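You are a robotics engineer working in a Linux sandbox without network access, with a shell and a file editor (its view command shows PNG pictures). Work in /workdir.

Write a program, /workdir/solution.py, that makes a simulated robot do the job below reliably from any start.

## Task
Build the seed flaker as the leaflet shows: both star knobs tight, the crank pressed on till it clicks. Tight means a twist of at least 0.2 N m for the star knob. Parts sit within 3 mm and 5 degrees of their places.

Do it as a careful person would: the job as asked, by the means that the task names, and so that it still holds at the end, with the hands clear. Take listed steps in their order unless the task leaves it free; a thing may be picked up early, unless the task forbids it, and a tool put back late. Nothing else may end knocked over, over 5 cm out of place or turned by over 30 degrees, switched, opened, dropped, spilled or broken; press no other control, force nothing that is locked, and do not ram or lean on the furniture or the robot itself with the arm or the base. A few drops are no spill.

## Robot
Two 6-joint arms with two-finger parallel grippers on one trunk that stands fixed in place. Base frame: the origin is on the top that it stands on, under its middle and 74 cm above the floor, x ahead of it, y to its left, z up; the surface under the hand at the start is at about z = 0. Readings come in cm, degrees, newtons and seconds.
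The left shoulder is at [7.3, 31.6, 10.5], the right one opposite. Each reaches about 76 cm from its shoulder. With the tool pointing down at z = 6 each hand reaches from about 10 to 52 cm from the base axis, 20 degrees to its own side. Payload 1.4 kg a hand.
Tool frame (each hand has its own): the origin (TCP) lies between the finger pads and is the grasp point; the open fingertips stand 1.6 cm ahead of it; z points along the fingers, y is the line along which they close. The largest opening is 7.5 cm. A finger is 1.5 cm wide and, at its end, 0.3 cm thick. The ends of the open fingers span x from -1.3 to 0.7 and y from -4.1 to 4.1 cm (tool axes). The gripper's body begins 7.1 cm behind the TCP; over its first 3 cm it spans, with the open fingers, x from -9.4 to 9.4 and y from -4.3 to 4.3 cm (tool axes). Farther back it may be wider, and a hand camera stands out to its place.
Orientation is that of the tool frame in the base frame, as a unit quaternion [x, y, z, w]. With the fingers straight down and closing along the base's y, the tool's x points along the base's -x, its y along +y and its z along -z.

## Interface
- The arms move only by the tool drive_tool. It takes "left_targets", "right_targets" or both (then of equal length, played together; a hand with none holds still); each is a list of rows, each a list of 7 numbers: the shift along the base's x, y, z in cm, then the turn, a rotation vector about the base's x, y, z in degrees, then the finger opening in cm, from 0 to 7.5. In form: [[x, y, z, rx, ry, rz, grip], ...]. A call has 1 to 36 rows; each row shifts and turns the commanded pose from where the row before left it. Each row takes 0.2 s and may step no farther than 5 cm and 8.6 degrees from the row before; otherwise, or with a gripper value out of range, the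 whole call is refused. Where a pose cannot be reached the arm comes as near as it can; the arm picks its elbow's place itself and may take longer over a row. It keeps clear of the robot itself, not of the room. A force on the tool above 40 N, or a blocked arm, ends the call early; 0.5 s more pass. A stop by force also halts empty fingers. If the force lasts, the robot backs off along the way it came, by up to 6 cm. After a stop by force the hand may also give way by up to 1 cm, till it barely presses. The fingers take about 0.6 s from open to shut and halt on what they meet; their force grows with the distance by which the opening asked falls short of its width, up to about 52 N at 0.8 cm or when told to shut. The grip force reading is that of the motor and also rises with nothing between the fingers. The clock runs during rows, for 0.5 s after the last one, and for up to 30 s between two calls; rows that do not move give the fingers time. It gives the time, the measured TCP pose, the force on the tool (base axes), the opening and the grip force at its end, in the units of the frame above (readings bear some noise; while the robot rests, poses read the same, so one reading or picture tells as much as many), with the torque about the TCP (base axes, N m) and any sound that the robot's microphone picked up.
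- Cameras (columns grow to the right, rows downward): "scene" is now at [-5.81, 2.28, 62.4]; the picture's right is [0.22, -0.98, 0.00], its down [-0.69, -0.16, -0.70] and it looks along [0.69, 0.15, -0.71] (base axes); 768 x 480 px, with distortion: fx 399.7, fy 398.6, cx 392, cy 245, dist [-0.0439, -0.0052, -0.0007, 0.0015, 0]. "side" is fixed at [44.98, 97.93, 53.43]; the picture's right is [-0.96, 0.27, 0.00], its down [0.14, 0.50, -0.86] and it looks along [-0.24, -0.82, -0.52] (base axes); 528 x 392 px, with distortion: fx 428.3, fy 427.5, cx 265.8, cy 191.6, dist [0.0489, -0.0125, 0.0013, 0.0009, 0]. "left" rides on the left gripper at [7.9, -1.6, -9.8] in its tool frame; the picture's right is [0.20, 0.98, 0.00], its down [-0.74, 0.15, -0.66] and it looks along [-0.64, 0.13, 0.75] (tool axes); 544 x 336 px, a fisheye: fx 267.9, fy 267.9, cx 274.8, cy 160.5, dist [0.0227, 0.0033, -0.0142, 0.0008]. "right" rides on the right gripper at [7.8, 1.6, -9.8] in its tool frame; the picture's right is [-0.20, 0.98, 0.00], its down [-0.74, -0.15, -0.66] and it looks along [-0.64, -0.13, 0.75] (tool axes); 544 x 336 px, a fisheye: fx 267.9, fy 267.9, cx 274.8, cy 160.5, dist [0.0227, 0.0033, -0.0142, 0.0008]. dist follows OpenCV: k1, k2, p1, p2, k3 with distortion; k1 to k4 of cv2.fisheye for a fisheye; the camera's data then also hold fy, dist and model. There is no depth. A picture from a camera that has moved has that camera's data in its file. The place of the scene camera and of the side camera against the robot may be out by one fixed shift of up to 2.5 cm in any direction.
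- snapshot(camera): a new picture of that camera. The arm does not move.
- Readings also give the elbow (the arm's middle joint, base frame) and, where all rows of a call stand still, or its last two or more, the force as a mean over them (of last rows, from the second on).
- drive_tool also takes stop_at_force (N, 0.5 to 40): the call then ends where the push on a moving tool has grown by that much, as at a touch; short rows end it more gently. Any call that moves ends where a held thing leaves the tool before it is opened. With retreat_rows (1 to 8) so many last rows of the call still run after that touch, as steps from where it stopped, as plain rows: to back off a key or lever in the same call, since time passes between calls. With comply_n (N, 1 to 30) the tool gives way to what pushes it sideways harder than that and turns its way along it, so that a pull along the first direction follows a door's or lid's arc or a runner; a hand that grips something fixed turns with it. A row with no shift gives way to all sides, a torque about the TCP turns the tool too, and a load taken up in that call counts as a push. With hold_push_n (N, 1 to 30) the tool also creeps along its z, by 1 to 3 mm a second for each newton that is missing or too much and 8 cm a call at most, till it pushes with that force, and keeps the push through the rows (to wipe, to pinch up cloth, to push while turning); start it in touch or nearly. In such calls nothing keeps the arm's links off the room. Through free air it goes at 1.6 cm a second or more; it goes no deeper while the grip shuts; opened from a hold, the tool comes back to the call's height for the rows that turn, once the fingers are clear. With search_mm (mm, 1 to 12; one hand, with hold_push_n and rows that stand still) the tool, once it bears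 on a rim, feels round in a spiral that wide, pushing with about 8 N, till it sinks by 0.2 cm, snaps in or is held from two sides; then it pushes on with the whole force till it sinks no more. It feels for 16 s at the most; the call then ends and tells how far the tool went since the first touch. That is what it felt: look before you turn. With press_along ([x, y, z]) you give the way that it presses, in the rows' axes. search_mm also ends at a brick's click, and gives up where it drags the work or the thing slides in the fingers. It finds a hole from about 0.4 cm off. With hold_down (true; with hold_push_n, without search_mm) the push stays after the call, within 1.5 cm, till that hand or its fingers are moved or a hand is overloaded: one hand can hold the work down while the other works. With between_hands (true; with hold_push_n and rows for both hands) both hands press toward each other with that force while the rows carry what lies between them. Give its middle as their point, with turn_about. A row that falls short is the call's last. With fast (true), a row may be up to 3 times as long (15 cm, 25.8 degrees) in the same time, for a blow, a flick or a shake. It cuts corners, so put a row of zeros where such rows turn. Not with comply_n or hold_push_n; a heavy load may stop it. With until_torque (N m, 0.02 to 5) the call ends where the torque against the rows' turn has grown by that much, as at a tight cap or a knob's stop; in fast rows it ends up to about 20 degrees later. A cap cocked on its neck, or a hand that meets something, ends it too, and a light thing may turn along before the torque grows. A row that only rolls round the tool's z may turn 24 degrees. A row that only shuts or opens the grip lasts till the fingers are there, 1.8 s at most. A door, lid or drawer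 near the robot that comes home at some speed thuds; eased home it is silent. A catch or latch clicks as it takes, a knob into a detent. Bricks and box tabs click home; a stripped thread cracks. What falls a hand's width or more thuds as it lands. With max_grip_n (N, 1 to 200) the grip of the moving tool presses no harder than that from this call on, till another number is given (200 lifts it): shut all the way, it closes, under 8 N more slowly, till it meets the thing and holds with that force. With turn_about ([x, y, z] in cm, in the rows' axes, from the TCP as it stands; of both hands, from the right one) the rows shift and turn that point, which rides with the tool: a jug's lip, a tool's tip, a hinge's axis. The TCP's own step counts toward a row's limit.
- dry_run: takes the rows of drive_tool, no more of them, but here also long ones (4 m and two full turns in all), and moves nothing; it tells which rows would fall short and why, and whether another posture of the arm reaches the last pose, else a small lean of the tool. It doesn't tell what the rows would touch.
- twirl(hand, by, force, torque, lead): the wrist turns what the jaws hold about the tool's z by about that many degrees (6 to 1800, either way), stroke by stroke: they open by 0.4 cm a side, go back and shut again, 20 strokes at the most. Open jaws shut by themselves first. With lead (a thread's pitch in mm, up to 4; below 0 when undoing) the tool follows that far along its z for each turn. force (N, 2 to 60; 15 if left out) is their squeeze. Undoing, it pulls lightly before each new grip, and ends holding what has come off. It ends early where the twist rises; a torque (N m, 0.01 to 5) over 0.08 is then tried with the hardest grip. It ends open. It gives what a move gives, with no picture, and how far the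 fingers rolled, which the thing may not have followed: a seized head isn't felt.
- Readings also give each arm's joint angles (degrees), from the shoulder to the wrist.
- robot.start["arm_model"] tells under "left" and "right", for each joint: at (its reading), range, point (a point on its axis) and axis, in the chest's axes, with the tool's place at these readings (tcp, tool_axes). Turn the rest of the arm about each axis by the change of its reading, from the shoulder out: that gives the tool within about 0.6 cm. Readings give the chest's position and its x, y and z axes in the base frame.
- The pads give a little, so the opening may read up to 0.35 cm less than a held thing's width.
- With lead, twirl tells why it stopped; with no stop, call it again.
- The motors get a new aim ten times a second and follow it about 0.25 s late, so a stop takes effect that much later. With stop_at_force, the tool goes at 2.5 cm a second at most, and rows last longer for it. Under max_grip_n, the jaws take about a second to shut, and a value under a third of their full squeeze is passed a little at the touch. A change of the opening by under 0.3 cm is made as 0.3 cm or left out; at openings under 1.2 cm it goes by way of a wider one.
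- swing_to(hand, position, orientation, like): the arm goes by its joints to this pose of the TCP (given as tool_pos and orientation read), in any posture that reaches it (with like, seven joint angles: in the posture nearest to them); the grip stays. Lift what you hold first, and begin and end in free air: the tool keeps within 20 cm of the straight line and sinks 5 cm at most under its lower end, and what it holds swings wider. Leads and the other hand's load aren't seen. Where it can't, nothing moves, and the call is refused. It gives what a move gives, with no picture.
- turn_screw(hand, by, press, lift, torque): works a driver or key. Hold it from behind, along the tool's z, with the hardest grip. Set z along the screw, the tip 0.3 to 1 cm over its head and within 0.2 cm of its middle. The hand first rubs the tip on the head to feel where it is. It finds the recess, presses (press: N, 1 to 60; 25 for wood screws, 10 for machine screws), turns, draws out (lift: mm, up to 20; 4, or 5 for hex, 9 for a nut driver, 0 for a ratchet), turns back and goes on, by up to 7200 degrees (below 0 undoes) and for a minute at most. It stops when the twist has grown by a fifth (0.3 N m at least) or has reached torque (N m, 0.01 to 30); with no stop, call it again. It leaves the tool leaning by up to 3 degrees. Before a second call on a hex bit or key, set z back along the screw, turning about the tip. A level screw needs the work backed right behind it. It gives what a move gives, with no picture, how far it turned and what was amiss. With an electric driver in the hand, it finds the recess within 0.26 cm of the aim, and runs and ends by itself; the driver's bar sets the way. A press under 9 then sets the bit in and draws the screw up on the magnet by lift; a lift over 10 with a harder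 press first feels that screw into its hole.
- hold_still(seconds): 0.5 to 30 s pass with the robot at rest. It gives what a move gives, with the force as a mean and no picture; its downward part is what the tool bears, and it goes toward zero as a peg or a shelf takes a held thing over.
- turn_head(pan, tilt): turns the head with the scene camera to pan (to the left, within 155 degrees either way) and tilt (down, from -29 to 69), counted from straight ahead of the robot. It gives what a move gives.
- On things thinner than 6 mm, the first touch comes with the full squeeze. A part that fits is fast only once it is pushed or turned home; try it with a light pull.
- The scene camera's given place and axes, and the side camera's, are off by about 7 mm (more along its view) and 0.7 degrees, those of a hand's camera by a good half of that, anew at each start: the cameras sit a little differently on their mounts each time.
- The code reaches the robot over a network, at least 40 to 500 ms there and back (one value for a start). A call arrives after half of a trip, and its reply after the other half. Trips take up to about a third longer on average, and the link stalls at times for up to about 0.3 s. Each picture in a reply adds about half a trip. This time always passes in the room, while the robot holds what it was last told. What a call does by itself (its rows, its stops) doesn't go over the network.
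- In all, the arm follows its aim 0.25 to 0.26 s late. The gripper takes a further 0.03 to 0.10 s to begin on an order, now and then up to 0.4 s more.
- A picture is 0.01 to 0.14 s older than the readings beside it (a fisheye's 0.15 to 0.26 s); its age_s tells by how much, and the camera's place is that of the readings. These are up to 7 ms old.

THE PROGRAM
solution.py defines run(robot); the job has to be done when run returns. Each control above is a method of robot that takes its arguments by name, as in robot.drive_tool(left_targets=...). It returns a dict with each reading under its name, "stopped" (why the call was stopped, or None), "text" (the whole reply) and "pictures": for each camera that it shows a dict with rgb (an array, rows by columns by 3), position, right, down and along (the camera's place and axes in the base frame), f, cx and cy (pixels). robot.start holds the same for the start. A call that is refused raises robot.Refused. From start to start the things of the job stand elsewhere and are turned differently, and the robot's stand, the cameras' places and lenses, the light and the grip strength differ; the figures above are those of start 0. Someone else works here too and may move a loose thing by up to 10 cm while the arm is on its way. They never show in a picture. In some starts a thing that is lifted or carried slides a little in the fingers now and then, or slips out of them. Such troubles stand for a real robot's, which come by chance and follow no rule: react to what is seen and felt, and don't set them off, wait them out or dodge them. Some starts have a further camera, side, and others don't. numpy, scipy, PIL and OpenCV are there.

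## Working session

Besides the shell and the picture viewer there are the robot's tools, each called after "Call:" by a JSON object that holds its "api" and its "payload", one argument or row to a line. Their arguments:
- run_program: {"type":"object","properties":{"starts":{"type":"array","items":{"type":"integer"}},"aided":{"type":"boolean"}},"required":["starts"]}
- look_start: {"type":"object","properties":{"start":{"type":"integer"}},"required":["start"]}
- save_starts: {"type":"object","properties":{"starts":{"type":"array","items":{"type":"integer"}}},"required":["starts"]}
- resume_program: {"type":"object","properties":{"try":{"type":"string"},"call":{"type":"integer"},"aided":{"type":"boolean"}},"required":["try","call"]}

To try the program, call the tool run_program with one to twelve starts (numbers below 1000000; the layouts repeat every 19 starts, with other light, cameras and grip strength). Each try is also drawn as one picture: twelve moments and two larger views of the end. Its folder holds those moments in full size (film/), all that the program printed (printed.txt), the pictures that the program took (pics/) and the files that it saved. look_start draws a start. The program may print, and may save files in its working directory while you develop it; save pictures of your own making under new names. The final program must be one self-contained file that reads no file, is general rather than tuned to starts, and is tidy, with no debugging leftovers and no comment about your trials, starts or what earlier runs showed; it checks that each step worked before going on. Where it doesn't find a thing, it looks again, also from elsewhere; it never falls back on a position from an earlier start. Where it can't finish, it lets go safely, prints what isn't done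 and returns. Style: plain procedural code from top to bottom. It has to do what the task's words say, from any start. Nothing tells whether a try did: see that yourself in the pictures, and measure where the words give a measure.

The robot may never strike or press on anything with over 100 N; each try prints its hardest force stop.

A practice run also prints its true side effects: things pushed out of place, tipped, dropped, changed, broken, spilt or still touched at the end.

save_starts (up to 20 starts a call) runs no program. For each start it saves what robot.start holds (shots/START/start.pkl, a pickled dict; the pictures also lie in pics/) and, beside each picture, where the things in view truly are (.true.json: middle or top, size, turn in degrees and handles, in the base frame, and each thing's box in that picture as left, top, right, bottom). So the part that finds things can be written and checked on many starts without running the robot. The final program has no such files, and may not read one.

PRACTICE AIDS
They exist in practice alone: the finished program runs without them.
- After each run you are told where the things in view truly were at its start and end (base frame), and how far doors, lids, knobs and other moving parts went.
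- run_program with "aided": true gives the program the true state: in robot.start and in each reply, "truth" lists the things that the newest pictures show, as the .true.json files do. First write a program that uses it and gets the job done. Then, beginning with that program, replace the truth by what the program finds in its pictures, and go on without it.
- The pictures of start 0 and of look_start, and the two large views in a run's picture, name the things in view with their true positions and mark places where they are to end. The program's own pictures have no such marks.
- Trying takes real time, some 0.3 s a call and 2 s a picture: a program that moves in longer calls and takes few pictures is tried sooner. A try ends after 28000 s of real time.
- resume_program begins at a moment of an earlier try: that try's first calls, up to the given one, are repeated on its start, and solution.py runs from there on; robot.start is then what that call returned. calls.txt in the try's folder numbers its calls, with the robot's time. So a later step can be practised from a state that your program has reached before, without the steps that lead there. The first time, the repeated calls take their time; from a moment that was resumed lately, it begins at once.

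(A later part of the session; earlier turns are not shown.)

```bash
cd /workdir; cat src/30_state.py src/40_vision.py
```

```text
# -------------------------------------------------------------------------------- what is believed
# Poses form a tree of nodes. WORLD.cover is the covariance of the small twists by which all nodes
# may be off, and of each arm's joint offsets and sag.

JOINTS = [0, 1, 3, 4, 5, 6]
PLAY = np.array([0.06, 0.06, 0.06, 0.15, 0.15, 0.15])
RESTING = np.array([0, 0, 0.03, 0.25, 0.25, 0])
SLIDING = np.array([1, 1, 0, 0, 0, 8.0])


def add_unknowns(sigma):
    n = len(WORLD.cover)
    WORLD.cover = np.pad(WORLD.cover, (0, len(sigma)))
    WORLD.cover[n:, n:] = np.diag(np.square(sigma))
    return slice(n, n + len(sigma))


def set_node(name, parent, local, sigma=(0,) * 6, axes=None):
    """Starts a node afresh at a pose in its parent."""
    rows = WORLD.nodes[name].rows if name in WORLD.nodes else add_unknowns(np.zeros(6))
    WORLD.nodes[name] = SimpleNamespace(parent=parent, local=local, rows=rows)
    WORLD.cover[rows] = WORLD.cover[:, rows] = 0
    loosen(name, sigma, axes)


def spread_of(name, sigma, axes=None):
    """The covariance of a move of the node by about sigma, in its own frame or in the frame axes."""
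    mix = np.eye(6) if axes is None else adjoint(inv(pose(name)) @ axes)
    return mix @ np.diag(np.square(sigma)) @ mix.T


def loosen(name, sigma, axes=None):
    rows = WORLD.nodes[name].rows
    WORLD.cover[rows, rows] += spread_of(name, sigma, axes)


def level(T):
    return frame(T[:3, 3])


def pose(name):
    if name is None:
        return np.eye(4)
    node = WORLD.nodes[name]
    if name in HANDS:
        return true_tool(name, WORLD.arms[name].q)
    return pose(node.parent) @ node.local


def relative(name, other):
    return inv(pose(other)) @ pose(name)


def sensitivity(name):
    """The twist of the node in the base frame for each of the unknowns."""
    if name is None:
        return np.zeros((6, len(WORLD.cover)))
    node = WORLD.nodes[name]
    J = sensitivity(node.parent)
    J[:, node.rows] += adjoint(pose(name))
    if name in HANDS:
        arm = WORLD.arms[name]
        _, points, axes = chain(arm, arm.q + bend(arm, arm.q))
        joints = np.vstack([np.cross(points, axes).T * RAD, axes.T])
        J[:, arm.rows] += np.hstack([joints, joints[:, 1:4] * weight_on_joints(arm, arm.q)])
    return J


def relative_sensitivity(name, other):
    return adjoint(inv(pose(name))) @ (sensitivity(name) - sensitivity(other))


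def doubt(name, other):
    """The covariance of the node's pose against the other node, along its own axes."""
    A = relative_sensitivity(name, other)
    return A @ WORLD.cover @ A.T


def hand_over(name, parent):
    """Lets the node ride on another parent from now on."""
    node, step = WORLD.nodes[name], np.eye(len(WORLD.cover))
    step[node.rows] = relative_sensitivity(name, parent)
    node.local, node.parent = relative(name, parent), parent
    WORLD.cover = step @ WORLD.cover @ step.T


def learn(name, other, measured, information, pull=np.zeros(6)):
    """Takes in a measured pose of a node against another; pull is what the data still ask for there."""
    done = np.zeros(len(WORLD.cover))
    for _ in range(3):
        A = relative_sensitivity(name, other)
        spread = WORLD.cover @ A.T
        gain = spread @ inv(np.eye(6) + information @ A @ spread)
        step = gain @ (pull + information @ (twist_of(inv(relative(name, other)) @ measured) + A @ done)) - done
        done += step
        for node in WORLD.nodes.values():
            node.local = node.local @ twist(step[node.rows])
        for arm in WORLD.arms.values():
            arm.errors = arm.errors + step[arm.rows]
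        if np.abs(step).max() < 0.2:
            break
    cover = WORLD.cover - gain @ information @ spread.T
    WORLD.cover = (cover + cover.T) / 2


def chain(arm, q):
    """The tool's pose, and the points and axes of the joints, for these joint angles."""
    R, shift, points, axes = np.eye(3), np.zeros(3), np.empty((6, 3)), np.empty((6, 3))
    for i, turn in enumerate(arm.axes * (q * RAD)[:, None]):
        points[i], axes[i] = R @ arm.points[i] + shift, R @ arm.axes[i]
        R = R @ cv2.Rodrigues(turn)[0]
        shift = points[i] - R @ arm.points[i]
    return frame(shift, R) @ arm.tool, points, axes


def joints_for(arm, T):
    """The joint angles that bring the arm's model to T, or None. Links are complex: height + i reach."""
    move, side = T @ inv(arm.tool), arm.axes[4, 0]
    wrist = apply(move, arm.points[4]) - arm.points[0]
    R = at(yaw=-bearing(wrist))[:3, :3] @ move[:3, :3]
    pitch = np.arctan2(side * R[0, 1], side * R[2, 1])
    stand, upper, fore, last, _ = np.diff(arm.points, axis=0) @ (1j, 0, 1)
    span = wrist[2] + 1j * norm(wrist[:2]) - stand - last * np.exp(1j * pitch)
    cosine = (abs(span) ** 2 - abs(upper) ** 2 - abs(fore) ** 2) / (2 * abs(upper * fore))
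    if abs(cosine) > 1:
        return None
    elbow = np.arccos(cosine) - np.angle(fore / upper)
    shoulder = np.angle(span / (upper + fore * np.exp(1j * elbow)))
    return wrapped(np.array([bearing(wrist) * RAD * arm.axes[0, 2], shoulder, elbow, pitch - shoulder - elbow,
                             np.arccos(np.clip(R[1, 1], -1, 1)), np.arctan2(side * R[1, 0], -side * R[1, 2])]) / RAD)


def upright_arm(model, chest):
    """The arm's model with all joints at zero, where its axes lie along those of the base."""
    u, _, v = np.linalg.svd(np.array(model["tool_axes"], float).T)
    axes = np.array(model["axis"], float)[JOINTS] @ chest[:3, :3].T
    read = SimpleNamespace(points=apply(chest, model["point"])[JOINTS], axes=axes / norm(axes, axis=1, keepdims=True),
                           tool=chest @ frame(model["tcp"], u @ v))
    tool, points, axes = chain(read, -np.array(model["at"], float)[JOINTS])
    points[4] = points[5, 0], points[0, 1], tool[2, 3]
    points[5, 2], points[:4, 1] = tool[2, 3], points[0, 1]
    return SimpleNamespace(points=points, axes=axes.round(), tool=frame(tool[:3, 3], tool[:3, :3].round()),
                           limits=np.array(model["range"], float)[JOINTS])


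def weight_on_joints(arm, q):
    """Roughly the torque of the arm's weight (N m) about the three pitching joints."""
    T, points, axes = chain(arm, q)
    middles = np.array([(points[1] + points[2]) / 2, (points[2] + points[3]) / 2, (points[4] + T[:3, 3]) / 2])
    masses, out = np.array([1.4, 1.0, 1.6]), np.array([axes[1, 1], -axes[1, 0], 0])
    return np.array([0.098 * masses[i:] @ (middles[i:] - points[i + 1]) @ out for i in range(3)])


def bend(arm, q):
    """By how much the true joint angles differ from those that the motors read."""
    offsets = arm.errors[:6].copy()
    offsets[1:4] += arm.errors[6:] * weight_on_joints(arm, q)
    return offsets


def true_tool(hand, q):
    arm = WORLD.arms[hand]
    stand = pose(hand + " stand") @ arm.unstand
    return stand @ chain(arm, q + bend(arm, q))[0] @ WORLD.nodes[hand].local


def motors_for(hand, T):
    """The motor angles that truly bring the tool to T, or None."""
    arm = WORLD.arms[hand]
    q = joints_for(arm, inv(pose(hand + " stand") @ arm.unstand) @ T @ inv(WORLD.nodes[hand].local))
    return None if q is None else q - bend(arm, q - arm.errors[:6])


def joint_margin(hand, q):
    limits = WORLD.arms[hand].limits
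    return -99 if q is None else min((q - limits[:, 0]).min(), (limits[:, 1] - q).min())


def read_tool(reply, hand):
    x, y, z, w = np.array(reply[hand + "_orientation"], float)
    axis = np.array([x, y, z])
    return frame(reply[hand + "_tool_pos"], axis / (norm(axis) + 1e-12) * 2 * np.arctan2(norm(axis), w) / RAD)


def read_camera(picture):
    u, _, v = np.linalg.svd(np.array([picture["right"], picture["down"], picture["along"]], float).T)
    return frame(picture["position"], u @ v)


def note_tool(hand, T):
    """Takes in a new reading of the tool's pose: the farther it went, the more of its play is new."""
    arm, node = WORLD.arms[hand], WORLD.nodes[hand]
    q = joints_for(arm, T)
    kept = np.exp(-norm(q - arm.q) / 50)
    arm.q, node.local = q, twist(twist_of(node.local) * kept)
    WORLD.cover[node.rows] *= kept
    WORLD.cover[:, node.rows] *= kept
    loosen(hand, PLAY * np.sqrt(1.005 - kept ** 2))


def note(reply):
    for hand in HANDS:
        note_tool(hand, read_tool(reply, hand))
        WORLD.arms[hand].width = reply[hand + "_grip_width"]
    WORLD.reply = reply
    return reply


def begin(robot):
    start = robot.start
    vars(WORLD).update(robot=robot, cover=np.zeros((0, 0)), nodes={}, arms={}, found=set(), seats={},
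                       trays=[], racks=[], unknown=[], dice=np.random.default_rng(1))
    chest = frame(start["chest position"], np.array(start["chest axes"], float).T)
    for hand in HANDS:
        arm = WORLD.arms[hand] = upright_arm(start["arm_model"][hand], chest)
        read = read_tool(start, hand)
        vars(arm).update(q=joints_for(arm, read), aim=read, lag=np.zeros(6), planned=joints_for(arm, read),
                         course=np.zeros(6), grip=7.5, holds=None, lens=start["pictures"][hand],
                         mount=inv(read) @ read_camera(start["pictures"][hand]),
                         errors=np.array([0, 0, 0, 0, 0, 0, 0.1, 0.2, 0.1]),
                         rows=add_unknowns([2.5] * 6 + [0.15, 0.25, 0.3]))
        arm.unstand = at(*-arm.points[0, :2])
        set_node(hand + " stand", None, inv(arm.unstand), [0.7, 0.7, 0.7, 0.5, 0.5, 0.1])
        set_node(hand, hand + " stand", at(), PLAY)
        set_node(hand + " eye", hand, arm.mount, [0.25, 0.25, 0.6, 0.3, 0.3, 0.3])
    note(start)
# ------------------------------------------------------------------------------------------ seeing
# A colour is a range of log(red / green), of log(green / blue) and of brightness.

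COLOURS = {"green": ((-0.9, -0.15), (0.1, 0.7), (0.08, 1)), "red": ((0.65, 3), (-0.3, 0.45), (0.12, 1)),
           "copper": ((0.5, 1.7), (0.4, 2), (0.06, 0.85)), "wood": ((0.17, 0.65), (0.22, 1.0), (0.14, 1.1)),
           "brass": ((0.08, 0.55), (0.65, 3), (0.05, 1.1)), "steel": ((-0.13, 0.13), (-0.16, 0.16), (0.1, 1.1)),
           "cream": ((-0.08, 0.14), (-0.05, 0.3), (0.36, 1.1))}
DIRECTIONS = 8
SOFT_EDGES = {"long": 0.1, "short": 0.1, "crank": 0.08}
NOTHING = [], np.zeros((0, 4))


def to_pixels(lens, q):
    x, y, z, k = q[..., 0], q[..., 1], q[..., 2], lens["dist"]
    if lens["model"] == "fisheye":
        r = np.hypot(x, y) + 1e-9
        t = np.arctan2(r, z)
        s = t * t
        s = np.where(t < 1.3, t * (1 + s * (k[0] + s * (k[1] + s * (k[2] + s * k[3])))), 9) / r
        u, v = x * s, y * s
    else:
        a, b = np.clip(x / np.maximum(z, 0.01), -1.6, 1.6), np.clip(y / np.maximum(z, 0.01), -1.6, 1.6)
        s = a * a + b * b
        gain = 1 + s * (k[0] + s * (k[1] + s * k[4]))
        u = a * gain + 2 * k[2] * a * b + k[3] * (s + 2 * a * a)
        v = b * gain + k[2] * (s + 2 * b * b) + 2 * k[3] * a * b
    return np.stack([lens["f"] * u + lens["cx"], lens["fy"] * v + lens["cy"]], -1)


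def in_view(lens, uv):
    """Which pixels show the room, not the lens's rim or the gripper's own body."""
    rows, columns = lens["rgb"].shape[:2]
    u, v = uv[..., 0], uv[..., 1]
    inside = (u > 4) & (u < columns - 5) & (v > 4) & (v < rows - 5)
    if lens["model"] == "fisheye":
        inside &= (np.hypot(u - lens["cx"], v - lens["cy"]) < 275) & (v < 250)
    return inside


def sample(image, uv):
    grid = uv.reshape(len(uv), -1, 2).astype(np.float32)
    values = cv2.remap(image, grid, None, cv2.INTER_LINEAR, borderMode=cv2.BORDER_REPLICATE)
    return values.reshape(uv.shape[:-1] + image.shape[2:])


def look_up(maps, uv, layer):
    _, rows, columns = maps.shape
    u = np.clip(uv[..., 0] + 0.5, 0, columns - 1).astype(np.int32)
    v = np.clip(uv[..., 1] + 0.5, 0, rows - 1).astype(np.int32)
    return maps.ravel()[(layer * rows + v) * columns + u]


def take(camera):
    raw = WORLD.robot.snapshot(camera=camera)["pictures"][camera]
    if camera in HANDS:
        note_tool(camera, read_camera(raw) @ inv(WORLD.arms[camera].mount))
    return developed(camera, raw)


def developed(camera, raw):
    eye = camera + " eye"
    if camera not in HANDS and (eye not in WORLD.nodes or norm(twist_of(inv(WORLD.head) @ read_camera(raw))) > 0.1):
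        WORLD.head = read_camera(raw)
        set_node(eye, None, WORLD.head, [1.3, 1.3, 1.5, 0.7, 0.7, 0.7])
    image = cv2.GaussianBlur(raw["rgb"].astype(np.float32) / 255, (0, 0), 0.7)
    return SimpleNamespace(camera=camera, eye=eye, lens=raw, image=image, maps={}, robot=robot_screens(camera),
                           taken_from=pose(eye))


def keep(picture, slot):
    """Gives the picture a node of its own, so that it can still be used when the camera has moved on."""
    set_node(f"picture {slot}", picture.eye, at())
    picture.eye = f"picture {slot}"
    hand_over(picture.eye, None)
    return picture


def colour_map(picture, colour):
    """How well each pixel has that colour, once the cast of the light is taken out."""
    if "hues" not in picture.maps:
        logs = np.log(picture.image + 0.02)
        hues = logs[..., :2] - logs[..., 1:]
        grey = (np.abs(hues) < 0.25).all(2) & (picture.image.max(2) < 0.97) & (picture.image[..., 1] > 0.15)
        cast = np.median(hues[grey], axis=0) if grey.any() else 0
        picture.maps["hues"] = np.dstack([hues - cast, picture.image.max(2)])
    if colour not in picture.maps:
        low, high = np.array(COLOURS[colour], np.float32).T
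        inside = np.minimum(picture.maps["hues"] - low, high - picture.maps["hues"]).min(2)
        picture.maps[colour] = np.clip(inside / 0.08 + 0.6, 0, 1)
        if colour == "cream":
            picture.maps[colour] *= 0.4 + 0.6 * tray_map(picture)
        if colour == "steel":
            root = np.sqrt(picture.image[..., 1])
            grain = cv2.blur(np.abs(root - cv2.GaussianBlur(root, (0, 0), 2)), (7, 7))
            picture.maps[colour] *= np.clip(grain / 0.008 - 0.5, 0, 1)
    return picture.maps[colour]


def tray_map(picture):
    """Where the trays are in the picture: only against them does a pale colour tell much."""
    mask = np.zeros(picture.image.shape[:2], np.float32)
    for tray in WORLD.trays:
        xs, ys = (np.linspace(0.8 - h, h - 0.8, 9) for h in tray.half)
        uv = to_pixels(picture.lens, apply(inv(pose(picture.eye)) @ tray.T, corners(xs, ys, [0.7]))).reshape(9, 9, 2)
        for i, j in product(range(8), repeat=2):
            cell = uv[i:i + 2, j:j + 2].reshape(4, 2)[[0, 1, 3, 2]]
            if np.abs(cell).max() < 1000:
                cv2.fillConvexPoly(mask, cell.astype(np.int32), 1)
    return mask


def edge_maps(picture, reach):
    """For each direction of the normal, how clear an edge runs within about reach pixels."""
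    if "edges" not in picture.maps:
        root = np.sqrt(picture.image + 0.01)
        gx, gy = cv2.Sobel(root, -1, 1, 0, scale=0.25), cv2.Sobel(root, -1, 0, 1, scale=0.25)
        xx, xy, yy = (cv2.transform(a * b, np.ones((1, 3))) for a, b in ((gx, gx), (gx, gy), (gy, gy)))
< truncated lines 344-446 >
...lack):
    """How far along each normal the nearest clear edge lies, and how clear it is."""
    reach = max(2.5, round(2.5 * slack)) + 1
    steps = np.arange(-reach, reach + 0.1, 0.5)
    line_points = uv[:, None] + normals[:, None] * steps[:, None]
    aside = (normals[:, ::-1] * (-1.3, 1.3))[:, None]
    profile = sum(sample(picture.image, line_points + k * aside) for k in (-1, 0, 1)) / 3
    slope = norm(profile[:, 4:] - profile[:, :-4], axis=2) / (2 * np.sqrt(profile.mean((1, 2)) + 0.01))[:, None]
    left, mid, right, steps = slope[:, :-2], slope[:, 1:-1], slope[:, 2:], steps[3:-3]
    merit = (mid >= left) * (mid > right) * (mid > 0.015) * mid / (mid + 0.06) * np.exp(-0.5 * (steps / slack) ** 2)
    best = np.arange(len(uv)), merit.argmax(1)
    a, b, c = left[best], mid[best], right[best]
    offsets = steps[best[1]] + 0.5 * np.clip(0.5 * (a - c) / np.minimum(a - 2 * b + c, -1e-6), -0.5, 0.5)
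    return offsets, (merit[best] > 0) * b * b / (b * b + 0.04 ** 2)


def rough_twists(picture, T, edges, cover):
    """The few twists, as likely as cover allows, that lay the edges best on those of the picture."""
    uv, normals, weights, moves = projected(picture.lens, T, edges[::1 + len(edges) // 140])
    across = np.einsum("ni,nij->nj", normals, moves)
    weights, layers, sure = weights / weights.sum(), layer_of(normals), inv(cover)
    metric = across.T @ (across * weights[:, None])
    size = np.sqrt(np.trace(metric @ cover))
    best, count = np.zeros((1, 6)), 1200 if size > 4 else 300
    while size > 0.6:
        spread = np.linalg.cholesky(inv(sure + metric * 2 / size ** 2) if len(best) > 1 else cover * 1.5)
        tries = np.vstack([best, best[WORLD.dice.integers(len(best), size=count)]
                           + WORLD.dice.normal(size=(count, 6)) @ spread.T])
        places = uv + (tries @ moves.reshape(-1, 6).T).reshape(len(tries), -1, 2)
        merit = look_up(edge_maps(picture, size * 0.55), places, layers) @ weights
        merit -= 0.004 * np.einsum("ni,ni->n", tries @ sure, tries)
        best, size = [], size * 0.65
        for _ in range(10):
            best.append(tries[merit.argmax()])
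            apart = tries - best[-1]
            merit[np.einsum("ni,ni->n", apart @ metric, apart) < max(size * 0.6, 0.8) ** 2] -= 9
        best = np.array(best)
    return best[:3]


def snapped(picture, T, edges, cover, start, slacks):
    """Draws the edges onto those of the picture, beginning at the pose start."""
    sure, now = inv(cover), start
    uv, normals = projected(picture.lens, now, edges)[:2]
    across = np.abs(normals @ uv.T - (normals * uv).sum(1)[:, None])
    gaps = (uv ** 2).sum(1) - 2 * uv @ uv.T + (uv ** 2).sum(1)[:, None]
    crowded = ((across > 0.7) & (across < 2.8) & (gaps < 30) & (np.abs(normals @ normals.T) > 0.97)).any(1)
    for slack in slacks:
        uv, normals, weights, moves = projected(picture.lens, now, edges)
        weights = weights * np.where(crowded, 0.3, 1)
        offsets, clear = edge_offsets(picture, uv, normals, slack)
        across = np.einsum("ni,nij->nj", normals, moves)
        trust = weights * clear / (1 + (offsets / (0.7 * slack)) ** 2) / (0.5 * slack) ** 2
        information, pull = across.T @ (across * trust[:, None]), across.T @ (trust * offsets)
        step = np.linalg.solve(information + sure, pull - sure @ twist_of(inv(T) @ now))
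        now = now @ twist(step)
    hits = weights * np.minimum(clear * 2, 1) * np.exp(-0.5 * ((offsets - across @ step) / 0.8) ** 2)
    moved = twist_of(inv(T) @ now)
    return SimpleNamespace(T=now, information=information, pull=pull - information @ step, amount=weights.sum(),
                           quality=hits.sum() / weights.sum(), surprise=moved @ sure @ moved,
                           edges=edges, hits=hits / weights)


def fitted(picture, shape, T, cover, covers):
    """The best fit of a shape that is believed at T in the base frame, or None if too little of it shows."""
    camera, cover = pose(picture.eye), cover + np.eye(6) * 1e-5
    seen = inv(camera) @ T
    edges = edges_in_sight(picture.lens, camera, shape, T, covers)
    if len(edges) < 12:
        return None
    fits = [snapped(picture, seen, edges, cover, seen @ twist(x), (1.3, 1.1, 0.9))
            for x in rough_twists(picture, seen, edges, cover)]
    best = max(fits, key=lambda fit: fit.quality - 0.004 * fit.surprise)
    edges = edges_in_sight(picture.lens, camera, shape, camera @ best.T, covers)
    return snapped(picture, seen, edges, cover, best.T, (1.0, 0.9, 0.9)) if len(edges) >= 12 else None


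def colour_share(picture, shape, T, covers):
    """How much of what shows of the shape has its colour."""
    points = apply(T, shape["spots"])
    uv = to_pixels(picture.lens, apply(inv(pose(picture.eye)), points))
    shown = in_view(picture.lens, uv) & unhidden(points, pose(picture.eye)[:3, 3], covers)
    values = [look_up(colour_map(picture, tint)[None], place, 0)
              for tint, place, ok in zip(shape["tints"], uv, shown) if ok]
    return (sum(values) + 0.6) / (len(values) + 1)


def measure(picture, name, slip=0):
    """Fits a part in the picture, or gives None if too little of it shows; slip is a further covariance."""
    shape, covers = shape_of(name), screens(picture, name)
    fit = fitted(picture, shape, pose(name), doubt(name, picture.eye) + slip, covers)
    if fit is None or fit.amount < 3:
        return None
    fit.colour = colour_share(picture, shape, pose(picture.eye) @ fit.T, covers)
    fit.quality += SOFT_EDGES.get(kind_of(name), 0)
    fit.good = fit.quality > (0.55 if fit.colour > 0.3 else 0.66) and fit.surprise < 50
    return fit


def slip_of(name):
    """How a part may have shifted unseen: in the fingers, in its seat or on the top."""
    parent = WORLD.nodes[name].parent
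    if parent in HANDS:
        return (0.5, 0.1, 0.5, 2, 7, 2), pose(parent) @ at(z=1)
    return ((0.15, 0.15, 0.3, 2, 2, 2) if parent else SLIDING * 0.7), level(pose(name))


def track(picture, name):
    """Refines a part's pose: True if it was seen, False if it isn't where believed, None if out of sight."""
    fit = measure(picture, name)
    if fit is not None and fit.amount > 6 and (fit.quality < 0.72 or not fit.good):
        wide = measure(picture, name, spread_of(name, *slip_of(name)))
        if wide is not None and wide.good and wide.quality > fit.quality + 0.12 and wide.amount > 0.7 * fit.amount:
            loosen(name, *slip_of(name))
            fit = wide
    if fit is not None and fit.good:
        learn(name, picture.eye, fit.T, fit.information, fit.pull)
    return fit and fit.good


def track_all(picture, names):
    """Tracks the parts, the large ones first, as they steady the camera's pose for the small ones."""
    eye = pose(picture.eye)[:3, 3]
    order = sorted(names, key=lambda name: (norm(pose(name)[:3, 3] - eye) / shape_of(name)["radius"], name))
    return {name: track(picture, name) for name in order}


def track_fingers(picture):
    """Refines the place of a hand's camera from the edges of its fingers."""
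    hand, both = picture.camera, new_shape()
    for shape, T in gripper_bodies(at(), WORLD.arms[hand].width)[:2]:
        both["edges"].append(np.c_[apply(T, shape["edges"][:, :3]), shape["edges"][:, 3:]])
        for solid in shape["solids"][:2]:
            add_solid(both, apply(T, solid), None)
    fit = fitted(picture, finished(both), pose(hand), doubt(hand, picture.eye), NOTHING)
    if fit is not None and fit.quality > 0.4:
        learn(hand, picture.eye, fit.T, fit.information * 0.5, fit.pull * 0.5)
    return fit


def floor_under(points):
    """The height of the tray or the top under these points."""
    heights = np.zeros(np.shape(points)[:-1])
    for tray in WORLD.trays:
        heights[(np.abs(apply(inv(tray.T), points)[..., :2]) < tray.half).all(-1)] = 0.4
    return heights


def placings(picture, name, places, covers):
    """The most promising resting poses of a part over these places, by its colours and edges."""
    shape, camera, lens = shape_of(name), pose(picture.eye), picture.lens
    back, tints = inv(camera), sorted(set(shape["tints"]))
    colours, layers = np.array([colour_map(picture, t) for t in tints]), np.searchsorted(tints, shape["tints"])
    places = places + floor_under(places)[:, None] * UP
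    found = []
    for rest in shape["rests"]:
        middles = places + apply(rest, shape["middle"])[2] * UP
        uv = to_pixels(lens, apply(back, middles))
        halo = int(shape["radius"] * 0.3 * lens["f"] / np.median(norm(middles - camera[:3, 3], axis=1))) * 2 + 3
        near = in_view(lens, uv) & (look_up(cv2.blur(colours.max(0), (halo, halo))[None], uv, 0) > 0.15)
        near[near] = unhidden(middles[near], camera[:3, 3], covers)
        period = shape["period"] if rest[2, 2] > 0.9 or shape["period"] == 360 else 360
        yaws = np.linspace(0, period, int(period * RAD * shape["radius"] / 1.0) + 1, endpoint=False)
        cells = np.floor(places[near, :2] / 12) @ (1, 100)
        for cell, yaw in product(np.unique(cells), yaws):
            group = places[near][cells == cell]
            T = at(yaw=yaw) @ rest
            T[:2, 3] -= apply(T, shape["middle"])[:2]
            shifts = (group @ back[:3, :3].T)[:, None].astype(np.float32)
            uv = to_pixels(lens, apply(back @ T, shape["spots"]).astype(np.float32) + shifts)
            tinted = look_up(colours, uv, layers).mean(1)
            keep = tinted > max(0.3, 0.6 * tinted.max())
            if not keep.any():
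                continue
            group, shifts, tinted, middle = group[keep], shifts[keep], tinted[keep], frame(group[keep].mean(0)) @ T
            eye = apply(inv(middle), camera[:3, 3])
            edges = outline(shape, eye)
            edges = edges[::1 + len(edges) // 160]
            edges = edges[~behind(shape, edges[:, :3], eye, -0.03)]
            _, normals, weights, _ = projected(lens, back @ middle, edges)
            uv = to_pixels(lens, apply(back @ T, edges[:, :3]).astype(np.float32) + shifts)
            maps = edge_maps(picture, 0.3 * lens["f"] / norm(eye))
            merit = look_up(maps, uv, layer_of(normals)) @ weights / weights.sum() + 0.4 * tinted
            for _ in range(2):
                i = merit.argmax()
                found.append((merit[i], frame(group[i]) @ T))
                merit[norm(group - group[i], axis=1) < 1.5] = 0
    best = []
    for _, T in sorted(found, key=lambda pair: -pair[0]):
        if len(best) < 8 and all(norm(twist_of(inv(T) @ other) / (1, 1, 0.5, 25, 25, 25)) > 1 for other in best):
            best.append(T)
    return best


def evidence(picture, name):
    """How much the picture speaks for the part being where it is believed, or against it."""
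    fit = measure(picture, name)
    if fit is None:
        return 0, None
    return (fit.quality + 0.5 * min(fit.colour, 0.8) - 0.004 * fit.surprise - 0.92) * np.sqrt(fit.amount), fit


def middle_of(name):
    return apply(pose(name), shape_of(name)["middle"])


def search(pictures, name, middle, half):
    """Looks for a part that rests in the rectangle about middle, and starts it afresh if it is there."""
    WORLD.found.discard(name)
    grid = [np.arange(-h, h, 0.5) + m for m, h in zip(middle, half)]
    places = np.stack(np.meshgrid(*grid, 0), -1).reshape(-1, 3)
    for part in WORLD.found:
        shape = shape_of(part)
        local = apply(inv(pose(part)), places + middle_of(part)[2] * UP) - shape["middle"]
        places = places[(np.abs(local) > np.ptp(shape["points"], axis=0) / 2 + 0.7).any(1)]
    hopes = []
    for picture in pictures:
        for T in placings(picture, name, places, screens(picture)):
            set_node(name, None, T, RESTING + SLIDING * 0.5, level(T))
            merit, fit = evidence(picture, name)
            if merit > 0:
                seen = pose(picture.eye) @ fit.T
                hopes.append((merit, at(*seen[:2, 3], T[2, 3], yaw_of(seen @ inv(T))) @ frame(turn=T[:3, :3]), picture))
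    best, best_merit, tried = None, 0.5, []
    for merit, T, source in sorted(hopes, key=lambda hope: -hope[0]):
        if (len(tried) > 5 or any(norm(twist_of(inv(T) @ before) / (1, 1, 1, 15, 15, 15)) < 0.4 for before in tried)
                or any(gap(shape_of(name), T, shape_of(part), pose(part)) < 0 or
                       norm(apply(T, shape_of(name)["middle"]) - middle_of(part)) < 2.2 for part in WORLD.found)):
            continue
        tried.append(T)
        set_node(name, None, T, RESTING + SLIDING * 0.3, level(T))
        merit += sum(evidence(picture, name)[0] for picture in pictures if picture is not source)
        if merit > best_merit:
            best, best_merit = (T, source), merit
    if best is None:
        return False
    set_node(name, None, best[0], RESTING + SLIDING * 0.4, level(best[0]))
    WORLD.found.add(name)
    for picture in sorted(pictures, key=lambda picture: picture is not best[1]):
        track(picture, name)
    return best_merit


def label_side(picture):
    """Above zero if the picture shows the foot's label at its front or none at its back, else below."""
    T, eye, vote = pose("foot"), pose(picture.eye), 0
    for s in (-1, 1):
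        points = apply(T, corners(np.linspace(-2.4, 2.4, 9), [s * 6.55], (0.95, 1.3, 1.65)))
        uv = to_pixels(picture.lens, apply(inv(eye), points))
        shown = in_view(picture.lens, uv) & unhidden(points, eye[:3, 3], screens(picture))
        if shown.any():
            area = cv2.contourArea(cv2.convexHull(uv[shown].astype(np.float32)))
            green = look_up(colour_map(picture, "green")[None], uv[shown], 0).mean()
            vote += s * (green - 0.5) * np.sqrt(area)
    return vote


def find_trays(picture):
    """The two dark trays on the bright top, as rectangles; the left one comes first."""
    xs, ys, eye = np.arange(8, 66, 0.25), np.arange(-45, 85, 0.25), pose(picture.eye)
    points = np.stack(np.meshgrid(xs, ys, 0.7), -1)[:, :, 0]
    uv = to_pixels(picture.lens, apply(inv(eye), points))
    shown = in_view(picture.lens, uv)
    shown[shown] = unhidden(points[shown], eye[:3, 3], screens(picture))
    colours = sample(picture.image, uv)
    white = np.percentile(colours[shown], 80, axis=0)
    dark = ((colours < 0.45 * white).all(2) & (np.ptp(np.log(colours / white + 0.02), axis=2) < 0.3) & shown)
    dark = cv2.morphologyEx(dark.astype(np.uint8), cv2.MORPH_OPEN, np.ones((5, 5)))
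    count, labels, stats, middles = cv2.connectedComponentsWithStats(dark)
    trays = []
    for i in sorted(range(1, count), key=lambda i: -stats[i, cv2.CC_STAT_AREA]):
        middle, size, yaw = cv2.minAreaRect(points[labels == i][:, :2].astype(np.float32))
        if len(trays) < 2 and 18 < min(size) and max(size) < 45:
            size = size if abs(wrapped(yaw, 180)) < 45 else size[::-1]
            trays.append(SimpleNamespace(T=at(*middle, 0, wrapped(yaw, 90)), half=np.array(size) / 2 + 0.2))
    return sorted(trays, key=lambda tray: -tray.T[1, 3])
```

```bash
cd /workdir; cat src/50_motion.py src/60_looking.py
```

```text
# ------------------------------------------------------------------------------------------ moving
# Goals are motor angles. The joints trail their aims by an amount that is learnt on the way, and
# they stop at the same place only when they come in the same way: that is what settle is for.

BACK_OFF = np.array([1.8, -1.8, -1.8, 1.8, 1.8, 1.8])
EASING = (1, 1, 0.5, 0.25, 0.12, 0.06, 0.025, 0, 0)
FRICTION = np.array([0.25, 0.5, 0.35, 0.35, 0.35, 0.25])
STIFFNESS = np.array([1.4, 1.4, 1.4, 0.175, 0.175, 0.175])
PITCH = np.array([0, 1, 1, 1, 0, 0])
MAST = np.array([[0, 0, z, 6.5] for z in range(0, 60, 7)], float)


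def other(hand):
    return HANDS[hand == "left"]


def rows_to(arm, aims):
    rows = []
    for aim in aims:
        step = np.concatenate([aim[:3, 3] - arm.aim[:3, 3], turn_of(aim[:3, :3] @ arm.aim[:3, :3].T)])
        count = int(max(norm(step[:3]) / 4.9, norm(step[3:]) / 8.5)) + 1
        rows += [[float(x) for x in step / count] + [float(arm.grip)]] * count
        arm.aim = aim
    return rows


def drive(hand, aims, **options):
    """Sends the tool through these aims, a row each; tells why it stopped, or None."""
    arm = WORLD.arms[hand]
    rows = rows_to(arm, aims)
    for first in range(0, len(rows), 36):
        reply = note(WORLD.robot.drive_tool(**{hand + "_targets": rows[first:first + 36]}, **options))
        stopped = reply["stopped"] or next((key for key in reply if "out of reach" in key), None)
        if stopped:
            arm.aim, arm.planned = read_tool(reply, hand), arm.q
            return stopped
    return None


def play(hand, path, **options):
    """Runs through these motor angles; a joint that turns against the way it settles gets its friction's worth more."""
    arm, aims = WORLD.arms[hand], []
    for q in path:
        arm.course = np.where(np.abs(q - arm.planned) > 0.02, np.sign(q - arm.planned) + np.sign(BACK_OFF), arm.course)
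        arm.planned = q
        aims.append(chain(arm, q - arm.lag + arm.course * FRICTION)[0])
    return drive(hand, aims, **options)


def set_grip(hand, width, **options):
    arm = WORLD.arms[hand]
    arm.grip = float(np.clip(width, 0, 7.5))
    drive(hand, [arm.aim], **options)
    return arm.width


def surroundings(hand, skip=(), other_at=None):
    """What that hand has to keep clear of: the parts, and the other arm as it stands or at given angles."""
    skip = set(skip) | {WORLD.arms[hand].holds}
    bodies = [(shape_of(name), pose(name), 0) for name in sorted(WORLD.found - skip)] + WORLD.unknown
    balls = [MAST]
    for q in [WORLD.arms[other(hand)].q] if other_at is None else other_at:
        bodies += [(shape, T, 1.0) for shape, T in gripper_bodies(true_tool(other(hand), q), WORLD.arms[other(hand)].width)]
        balls.append(link_balls(other(hand), q))
    middles = np.array([apply(T, shape["middle"]) for shape, T, _ in bodies]).reshape(-1, 3)
    return bodies, middles, np.array([shape["radius"] for shape, _, _ in bodies]), np.vstack(balls)


def room_at(points):
    """How far points are from what stands round the trays: leaflet, jars, wall, wall shelf and cloth."""
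    rear = max([tray.T[0, 3] + tray.half[0] for tray in WORLD.trays], default=55)
    right = min([tray.T[1, 3] - tray.half[1] for tray in WORLD.trays], default=-25)
    x, y, z = (points - (rear, right, 0)).T
    return np.min([1 + 0.45 * z - x, 7 - x, y + 26, np.maximum(x + 42, 50 - z), np.maximum(y + 6, z - 6)], axis=0)


def clearance(hand, q, around, width=None, load=None):
    """The least room that the arm and its load (shape, pose in the tool) have at these motor angles."""
    bodies, middles, radii, balls = around
    tool, links = true_tool(hand, q), link_balls(hand, q)
    own = gripper_bodies(tool, WORLD.arms[hand].width if width is None else width)
    own += [(load[0], tool @ load[1])] if load else []
    room = min(4, (norm(links[:, None, :3] - balls[:, :3], axis=2) - links[:, 3:] - balls[:, 3]).min(),
               (np.minimum(links[5:, 2], room_at(links[5:, :3])) - links[5:, 3]).min())
    for i in np.nonzero((norm(links[5:, None, :3] - middles, axis=2) - links[5:, 3:] - radii).min(0) < room)[0]:
        shape, T, _ = bodies[i]
        room = min(room, (distance_to(shape, apply(inv(T), links[5:, :3])) - links[5:, 3]).min() + 1)
    near = np.vstack([balls, links[:4]])
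    for shape, T in own:
        points = apply(T, shape["points"])
        room = min(room, (points[:, 2] - floor_under(points) * (3 if load else 1)).min(), room_at(points).min(),
                   (distance_to(shape, apply(inv(T), near[:, :3])) - near[:, 3]).min() + 1)
        for i in np.nonzero(norm(middles - apply(T, shape["middle"]), axis=1) - radii - shape["radius"] < room)[0]:
            room = min(room, gap(shape, T, *bodies[i][:2]) - bodies[i][2])
    return room


def load_of(hand):
    name = WORLD.arms[hand].holds
    return name and (shape_of(name), relative(name, hand))


def sweep(hand, a, b):
    """About how far any point of the hand or its load goes from a to b."""
    arm = WORLD.arms[hand]
    A, B = chain(arm, a)[0], chain(arm, b)[0]
    return norm(A[:3, 3] - B[:3, 3]) + 0.2 * norm(turn_of(inv(A) @ B)) + 0.03 * norm(a - b)


def route(hand, goal, around):
    """Motor angles to go through on a clear way to goal: a road map whose roads are checked as needed."""
    start, load = WORLD.arms[hand].q, load_of(hand)
    stops = [start, goal]
    rooms = [clearance(hand, q, around, load=load) for q in stops]

    def passable(i, j, need):
        length, done = sweep(hand, stops[i], stops[j]) + 1e-6, min(max(rooms[i] - 0.5, 0.7), 3)
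        while done < length:
            room = clearance(hand, stops[i] + (stops[j] - stops[i]) * done / length, around, load=load)
            if room < min(need, rooms[i] - 0.15 + 0.12 * done, rooms[j] - 0.15 + 0.12 * (length - done)):
                return False
            done += max(0.8, room)
        return True

    verdicts = {}
    for extra, need in ((0, 2.0), (25, 2.0), (40, 1.8), (80, 1.4), (160, 1.0)):
        verdicts = {road: clear for road, clear in verdicts.items() if clear or need == 2}
        for _ in range(extra):
            q = start + (goal - start) * np.clip(WORLD.dice.uniform(-0.5, 1.5), 0, 1)
            q = q + WORLD.dice.uniform(0.2, 1.3) * WORLD.dice.normal((0, -14, -14, 5, 0, 0), (12, 12, 14, 14, 6, 12))
            room = clearance(hand, q, around, load=load) if joint_margin(hand, q) > 2 else 0
            if room > need:
                stops.append(q)
                rooms.append(room)
        costs = norm((np.array(stops)[:, None] - np.array(stops)) * (1, 1, 1, 0.7, 0.7, 0.5), axis=2) + 5
        while True:
            for road in (road for road, clear in verdicts.items() if not clear):
                costs[road] = costs[road[::-1]] = 0
            before = dijkstra(costs, indices=1, return_predecessors=True)[1]
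            if before[0] < 0:
                break
            way = [0]
            while way[-1] != 1:
                way.append(before[way[-1]])
            for road in zip(way, way[1:]):
                if road not in verdicts:
                    verdicts[road] = passable(*road, need)
                if not verdicts[road]:
                    break
            else:
                return [stops[i] for i in way]
    raise Trouble(f"the {hand} arm finds no clear way")


def paced(hand, stops):
    """Rows along the stops that start and end gently."""
    arm, path = WORLD.arms[hand], []
    for a, b in zip(stops, stops[1:]):
        poses = [chain(arm, a + (b - a) * s)[0] for s in np.linspace(0, 1, 5)]
        steps = np.array([twist_of(inv(A) @ B) for A, B in zip(poses, poses[1:])])
        count = int(4 * max(norm(steps[:, :3], axis=1).max() / 3.5, norm(steps[:, 3:], axis=1).max() / 7.8)) + 1
        shares = np.r_[0.4, np.arange(count) + 1, count + 0.6, count + 0.8] / (count + 0.8)
        path += [a + (b - a) * s for s in shares]
    return path


def travel(hand, goal, skip=(), exact=False):
    """Goes to these motor angles by a clear way; exact settles there."""
    end = goal + BACK_OFF if exact else goal
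    if WORLD.arms[other(hand)].holds is None and (clearance(hand, end, surroundings(hand, WORLD.found), load=load_of(hand))
                                                  < clearance(hand, end, surroundings(hand, WORLD.found, []), load=load_of(hand)) - 1):
        park(other(hand))
    path = paced(hand, route(hand, end, surroundings(hand, skip)))
    if exact:
        return settle(hand, goal, path)
    stopped = play(hand, path + [goal])
    if stopped:
        raise Trouble(f"the {hand} arm was stopped on its way: {stopped}")


def settle(hand, goal, lead_in=(), moving=np.ones(6)):
    """Comes to rest at these motor angles, always from the same side, and learns how far the joints trail."""
    arm = WORLD.arms[hand]
    goal = np.where(moving, goal, arm.planned)
    stopped = play(hand, list(lead_in) + [goal + BACK_OFF * moving * share for share in EASING[bool(len(lead_in)):]])
    if stopped:
        raise Trouble(f"the {hand} arm was stopped on its way: {stopped}")
    miss = (arm.q - goal) * moving
    arm.lag = np.clip(arm.lag + miss - np.clip(miss * 0.55, -0.13, 0.13), -4, 4)


def straight(hand, A, B, step=1.0):
    """Motor angles along the straight line from one tool pose to another, or None."""
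    change, path = twist_of(inv(A) @ B), []
    count = int(max(norm(change[:3]) / step, norm(change[3:]) / 4)) + 1
    for i in range(count):
        q = motors_for(hand, between(A, B, (i + 1) / count))
        if joint_margin(hand, q) < 0.5:
            raise Trouble(f"the {hand} arm can't reach along its line")
        path.append(q)
    return path


def shift(hand, by, step=1.0, **options):
    """Moves the tool straight by so much; tells why it stopped, or None."""
    path = straight(hand, pose(hand), frame(by) @ pose(hand), step)
    return play(hand, path + path[-1:], **options)


def park(hand):
    """Swings the arm to its own side, out of the cameras' way."""
    azimuth, out, height = (112, 42, 17) if hand == "left" else (-20, 22, 20)
    place = WORLD.arms[hand].points[0] * (1, 1, 0) + heading(azimuth) * out + height * UP
    travel(hand, motors_for(hand, tool_at(place, azimuth, 25)))
# ----------------------------------------------------------------------------------------- looking

def viewpoint(hand, targets, around, aside=(), distances=(20, 34), covers=None, tries=120):
    """Motor angles from which the hand's camera sees most of each group of target points.

    Views that differ from those out of the places in aside are preferred.
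    """
    arm = WORLD.arms[hand]
    lens = arm.lens
    middle, mount = np.mean([points.mean(0) for points in targets], axis=0), relative(hand + " eye", hand)
    bodies, balls = covers or (part_screens(), NOTHING[1])
    views = []
    for i in range(tries * 6):
        turn, down, pitch, roll = WORLD.dice.uniform((-85, 12, -22, -20), (85, 70, 3, 20))
        camera = at(*middle, bearing(middle - arm.points[0]) + turn) @ turned(y=90 + down) @ turned(z=90 + roll)
        camera = camera @ at(z=-WORLD.dice.uniform(*distances)) @ turned(x=pitch) @ turned(y=WORLD.dice.uniform(-18, 18))
        q = arm.q if i == 0 else motors_for(hand, camera @ inv(mount))
        if joint_margin(hand, q) < 3:
            continue
        tool = true_tool(hand, q)
        camera = tool @ mount
        fingers = [(shape, T, 0.3) for shape, T in gripper_bodies(tool, 7.5)[:2]]
        shares = [(in_view(lens, to_pixels(lens, apply(inv(camera), points)) * 1.1 - (27, 14))
                   & unhidden(points, camera[:3, 3], (bodies + fingers, balls))).mean() for points in targets]
        ray = (middle - camera[:3, 3]) / norm(middle - camera[:3, 3])
        novelty = min([norm(np.cross(ray, middle - place)) / norm(middle - place) for place in aside], default=1)
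        merit = np.prod(np.add(shares, 0.02)) ** (1 / len(shares)) * (0.25 + novelty) / np.sqrt(norm(middle - camera[:3, 3]))
        views.append((merit * (1.25 if i == 0 else 1), q))
        if len(views) >= tries:
            break
    for _, q in sorted(views, key=lambda view: -view[0]):
        if clearance(hand, q, around, 7.5) > 2.5:
            return q
    return None


def go_and_look(hand, targets, aside=(), distances=(20, 34)):
    """A picture of the target points from a good place, or None if there is none."""
    q = viewpoint(hand, targets, surroundings(hand), aside, distances)
    if q is None:
        return None
    WORLD.arms[hand].grip = 7.5
    travel(hand, q)
    return take(hand)


def tray_points(tray):
    return apply(tray.T, corners(*(np.linspace(2 - h, h - 2, 7) for h in tray.half), (1, 4)))


def bench():
    """The middle and the half sides of the area that the trays span, with a strip in front of them."""
    low = np.min([tray.T[:2, 3] - tray.half for tray in WORLD.trays], axis=0) - (7, 1)
    high = np.max([tray.T[:2, 3] + tray.half for tray in WORLD.trays], axis=0) + 1
    return (low + high) / 2, (high - low) / 2


def survey():
    """Finds the trays and all parts, and learns the errors of the arms and of their cameras on the way."""
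    for hand in HANDS:
        park(hand)
    for pan, tilt in ((20, 54), (28, 48), (10, 50)):
        note(WORLD.robot.turn_head(pan=pan, tilt=tilt))
        scene = take("scene")
        WORLD.trays = find_trays(scene)
        if len(WORLD.trays) == 2 and search([scene], "foot", *bench()):
            break
    else:
        raise Trouble("the foot and the two trays are not in sight")
    for name in PARTS[1:]:
        if kind_of(name) not in ("side", "long", "short", "panel", "crank"):
            search([scene], name, *bench())
    for tray in WORLD.trays:
        shape = new_shape()
        add_solid(shape, corners(*((-h, h) for h in tray.half), (0, 14.5)), None)
        WORLD.unknown.append((finished(shape), tray.T, 0))
    pictures, votes = [], {name: 0 for name in PARTS}
    for hand, tray in zip(HANDS, WORLD.trays):
        foot, places = apply(pose("foot"), SHAPES["foot"]["edges"][::8, :3]) + 0.1 * UP, []
        for targets in ([[foot]] if hand == "left" else []) + [[tray_points(tray)]] * 3:
            picture = go_and_look(hand, targets, places, (26, 42))
            if picture is not None:
                track_fingers(picture)
                for name, seen in track_all(picture, WORLD.found).items():
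                    votes[name] += {True: 1, False: -1, None: 0}[seen]
                places.append(pose(picture.eye)[:3, 3])
                pictures.append(keep(picture, len(pictures)))
        if hand == "left":
            park(hand)
    WORLD.unknown = []
    for tray in WORLD.trays:
        T = pose(scene.eye) @ inv(scene.taken_from) @ tray.T
        tray.T = at(*T[:2, 3], 0, yaw_of(T))
    for name in PARTS:
        if votes[name] <= 0:
            WORLD.found.discard(name)
    for name in PARTS:
        if name not in WORLD.found:
            log("search", name, search(pictures + [scene], name, *bench()))
    vote = sum(label_side(picture) for picture in pictures + [scene])
    log("label", vote, votes)
    if vote < 0:
        set_node("foot", None, pose("foot") @ turned(z=180), RESTING + SLIDING * 0.2)
    WORLD.racks = [middle_of(name) for name in WORLD.found if kind_of(name) in ("side", "panel", "long", "short", "top")]
    return pictures
```

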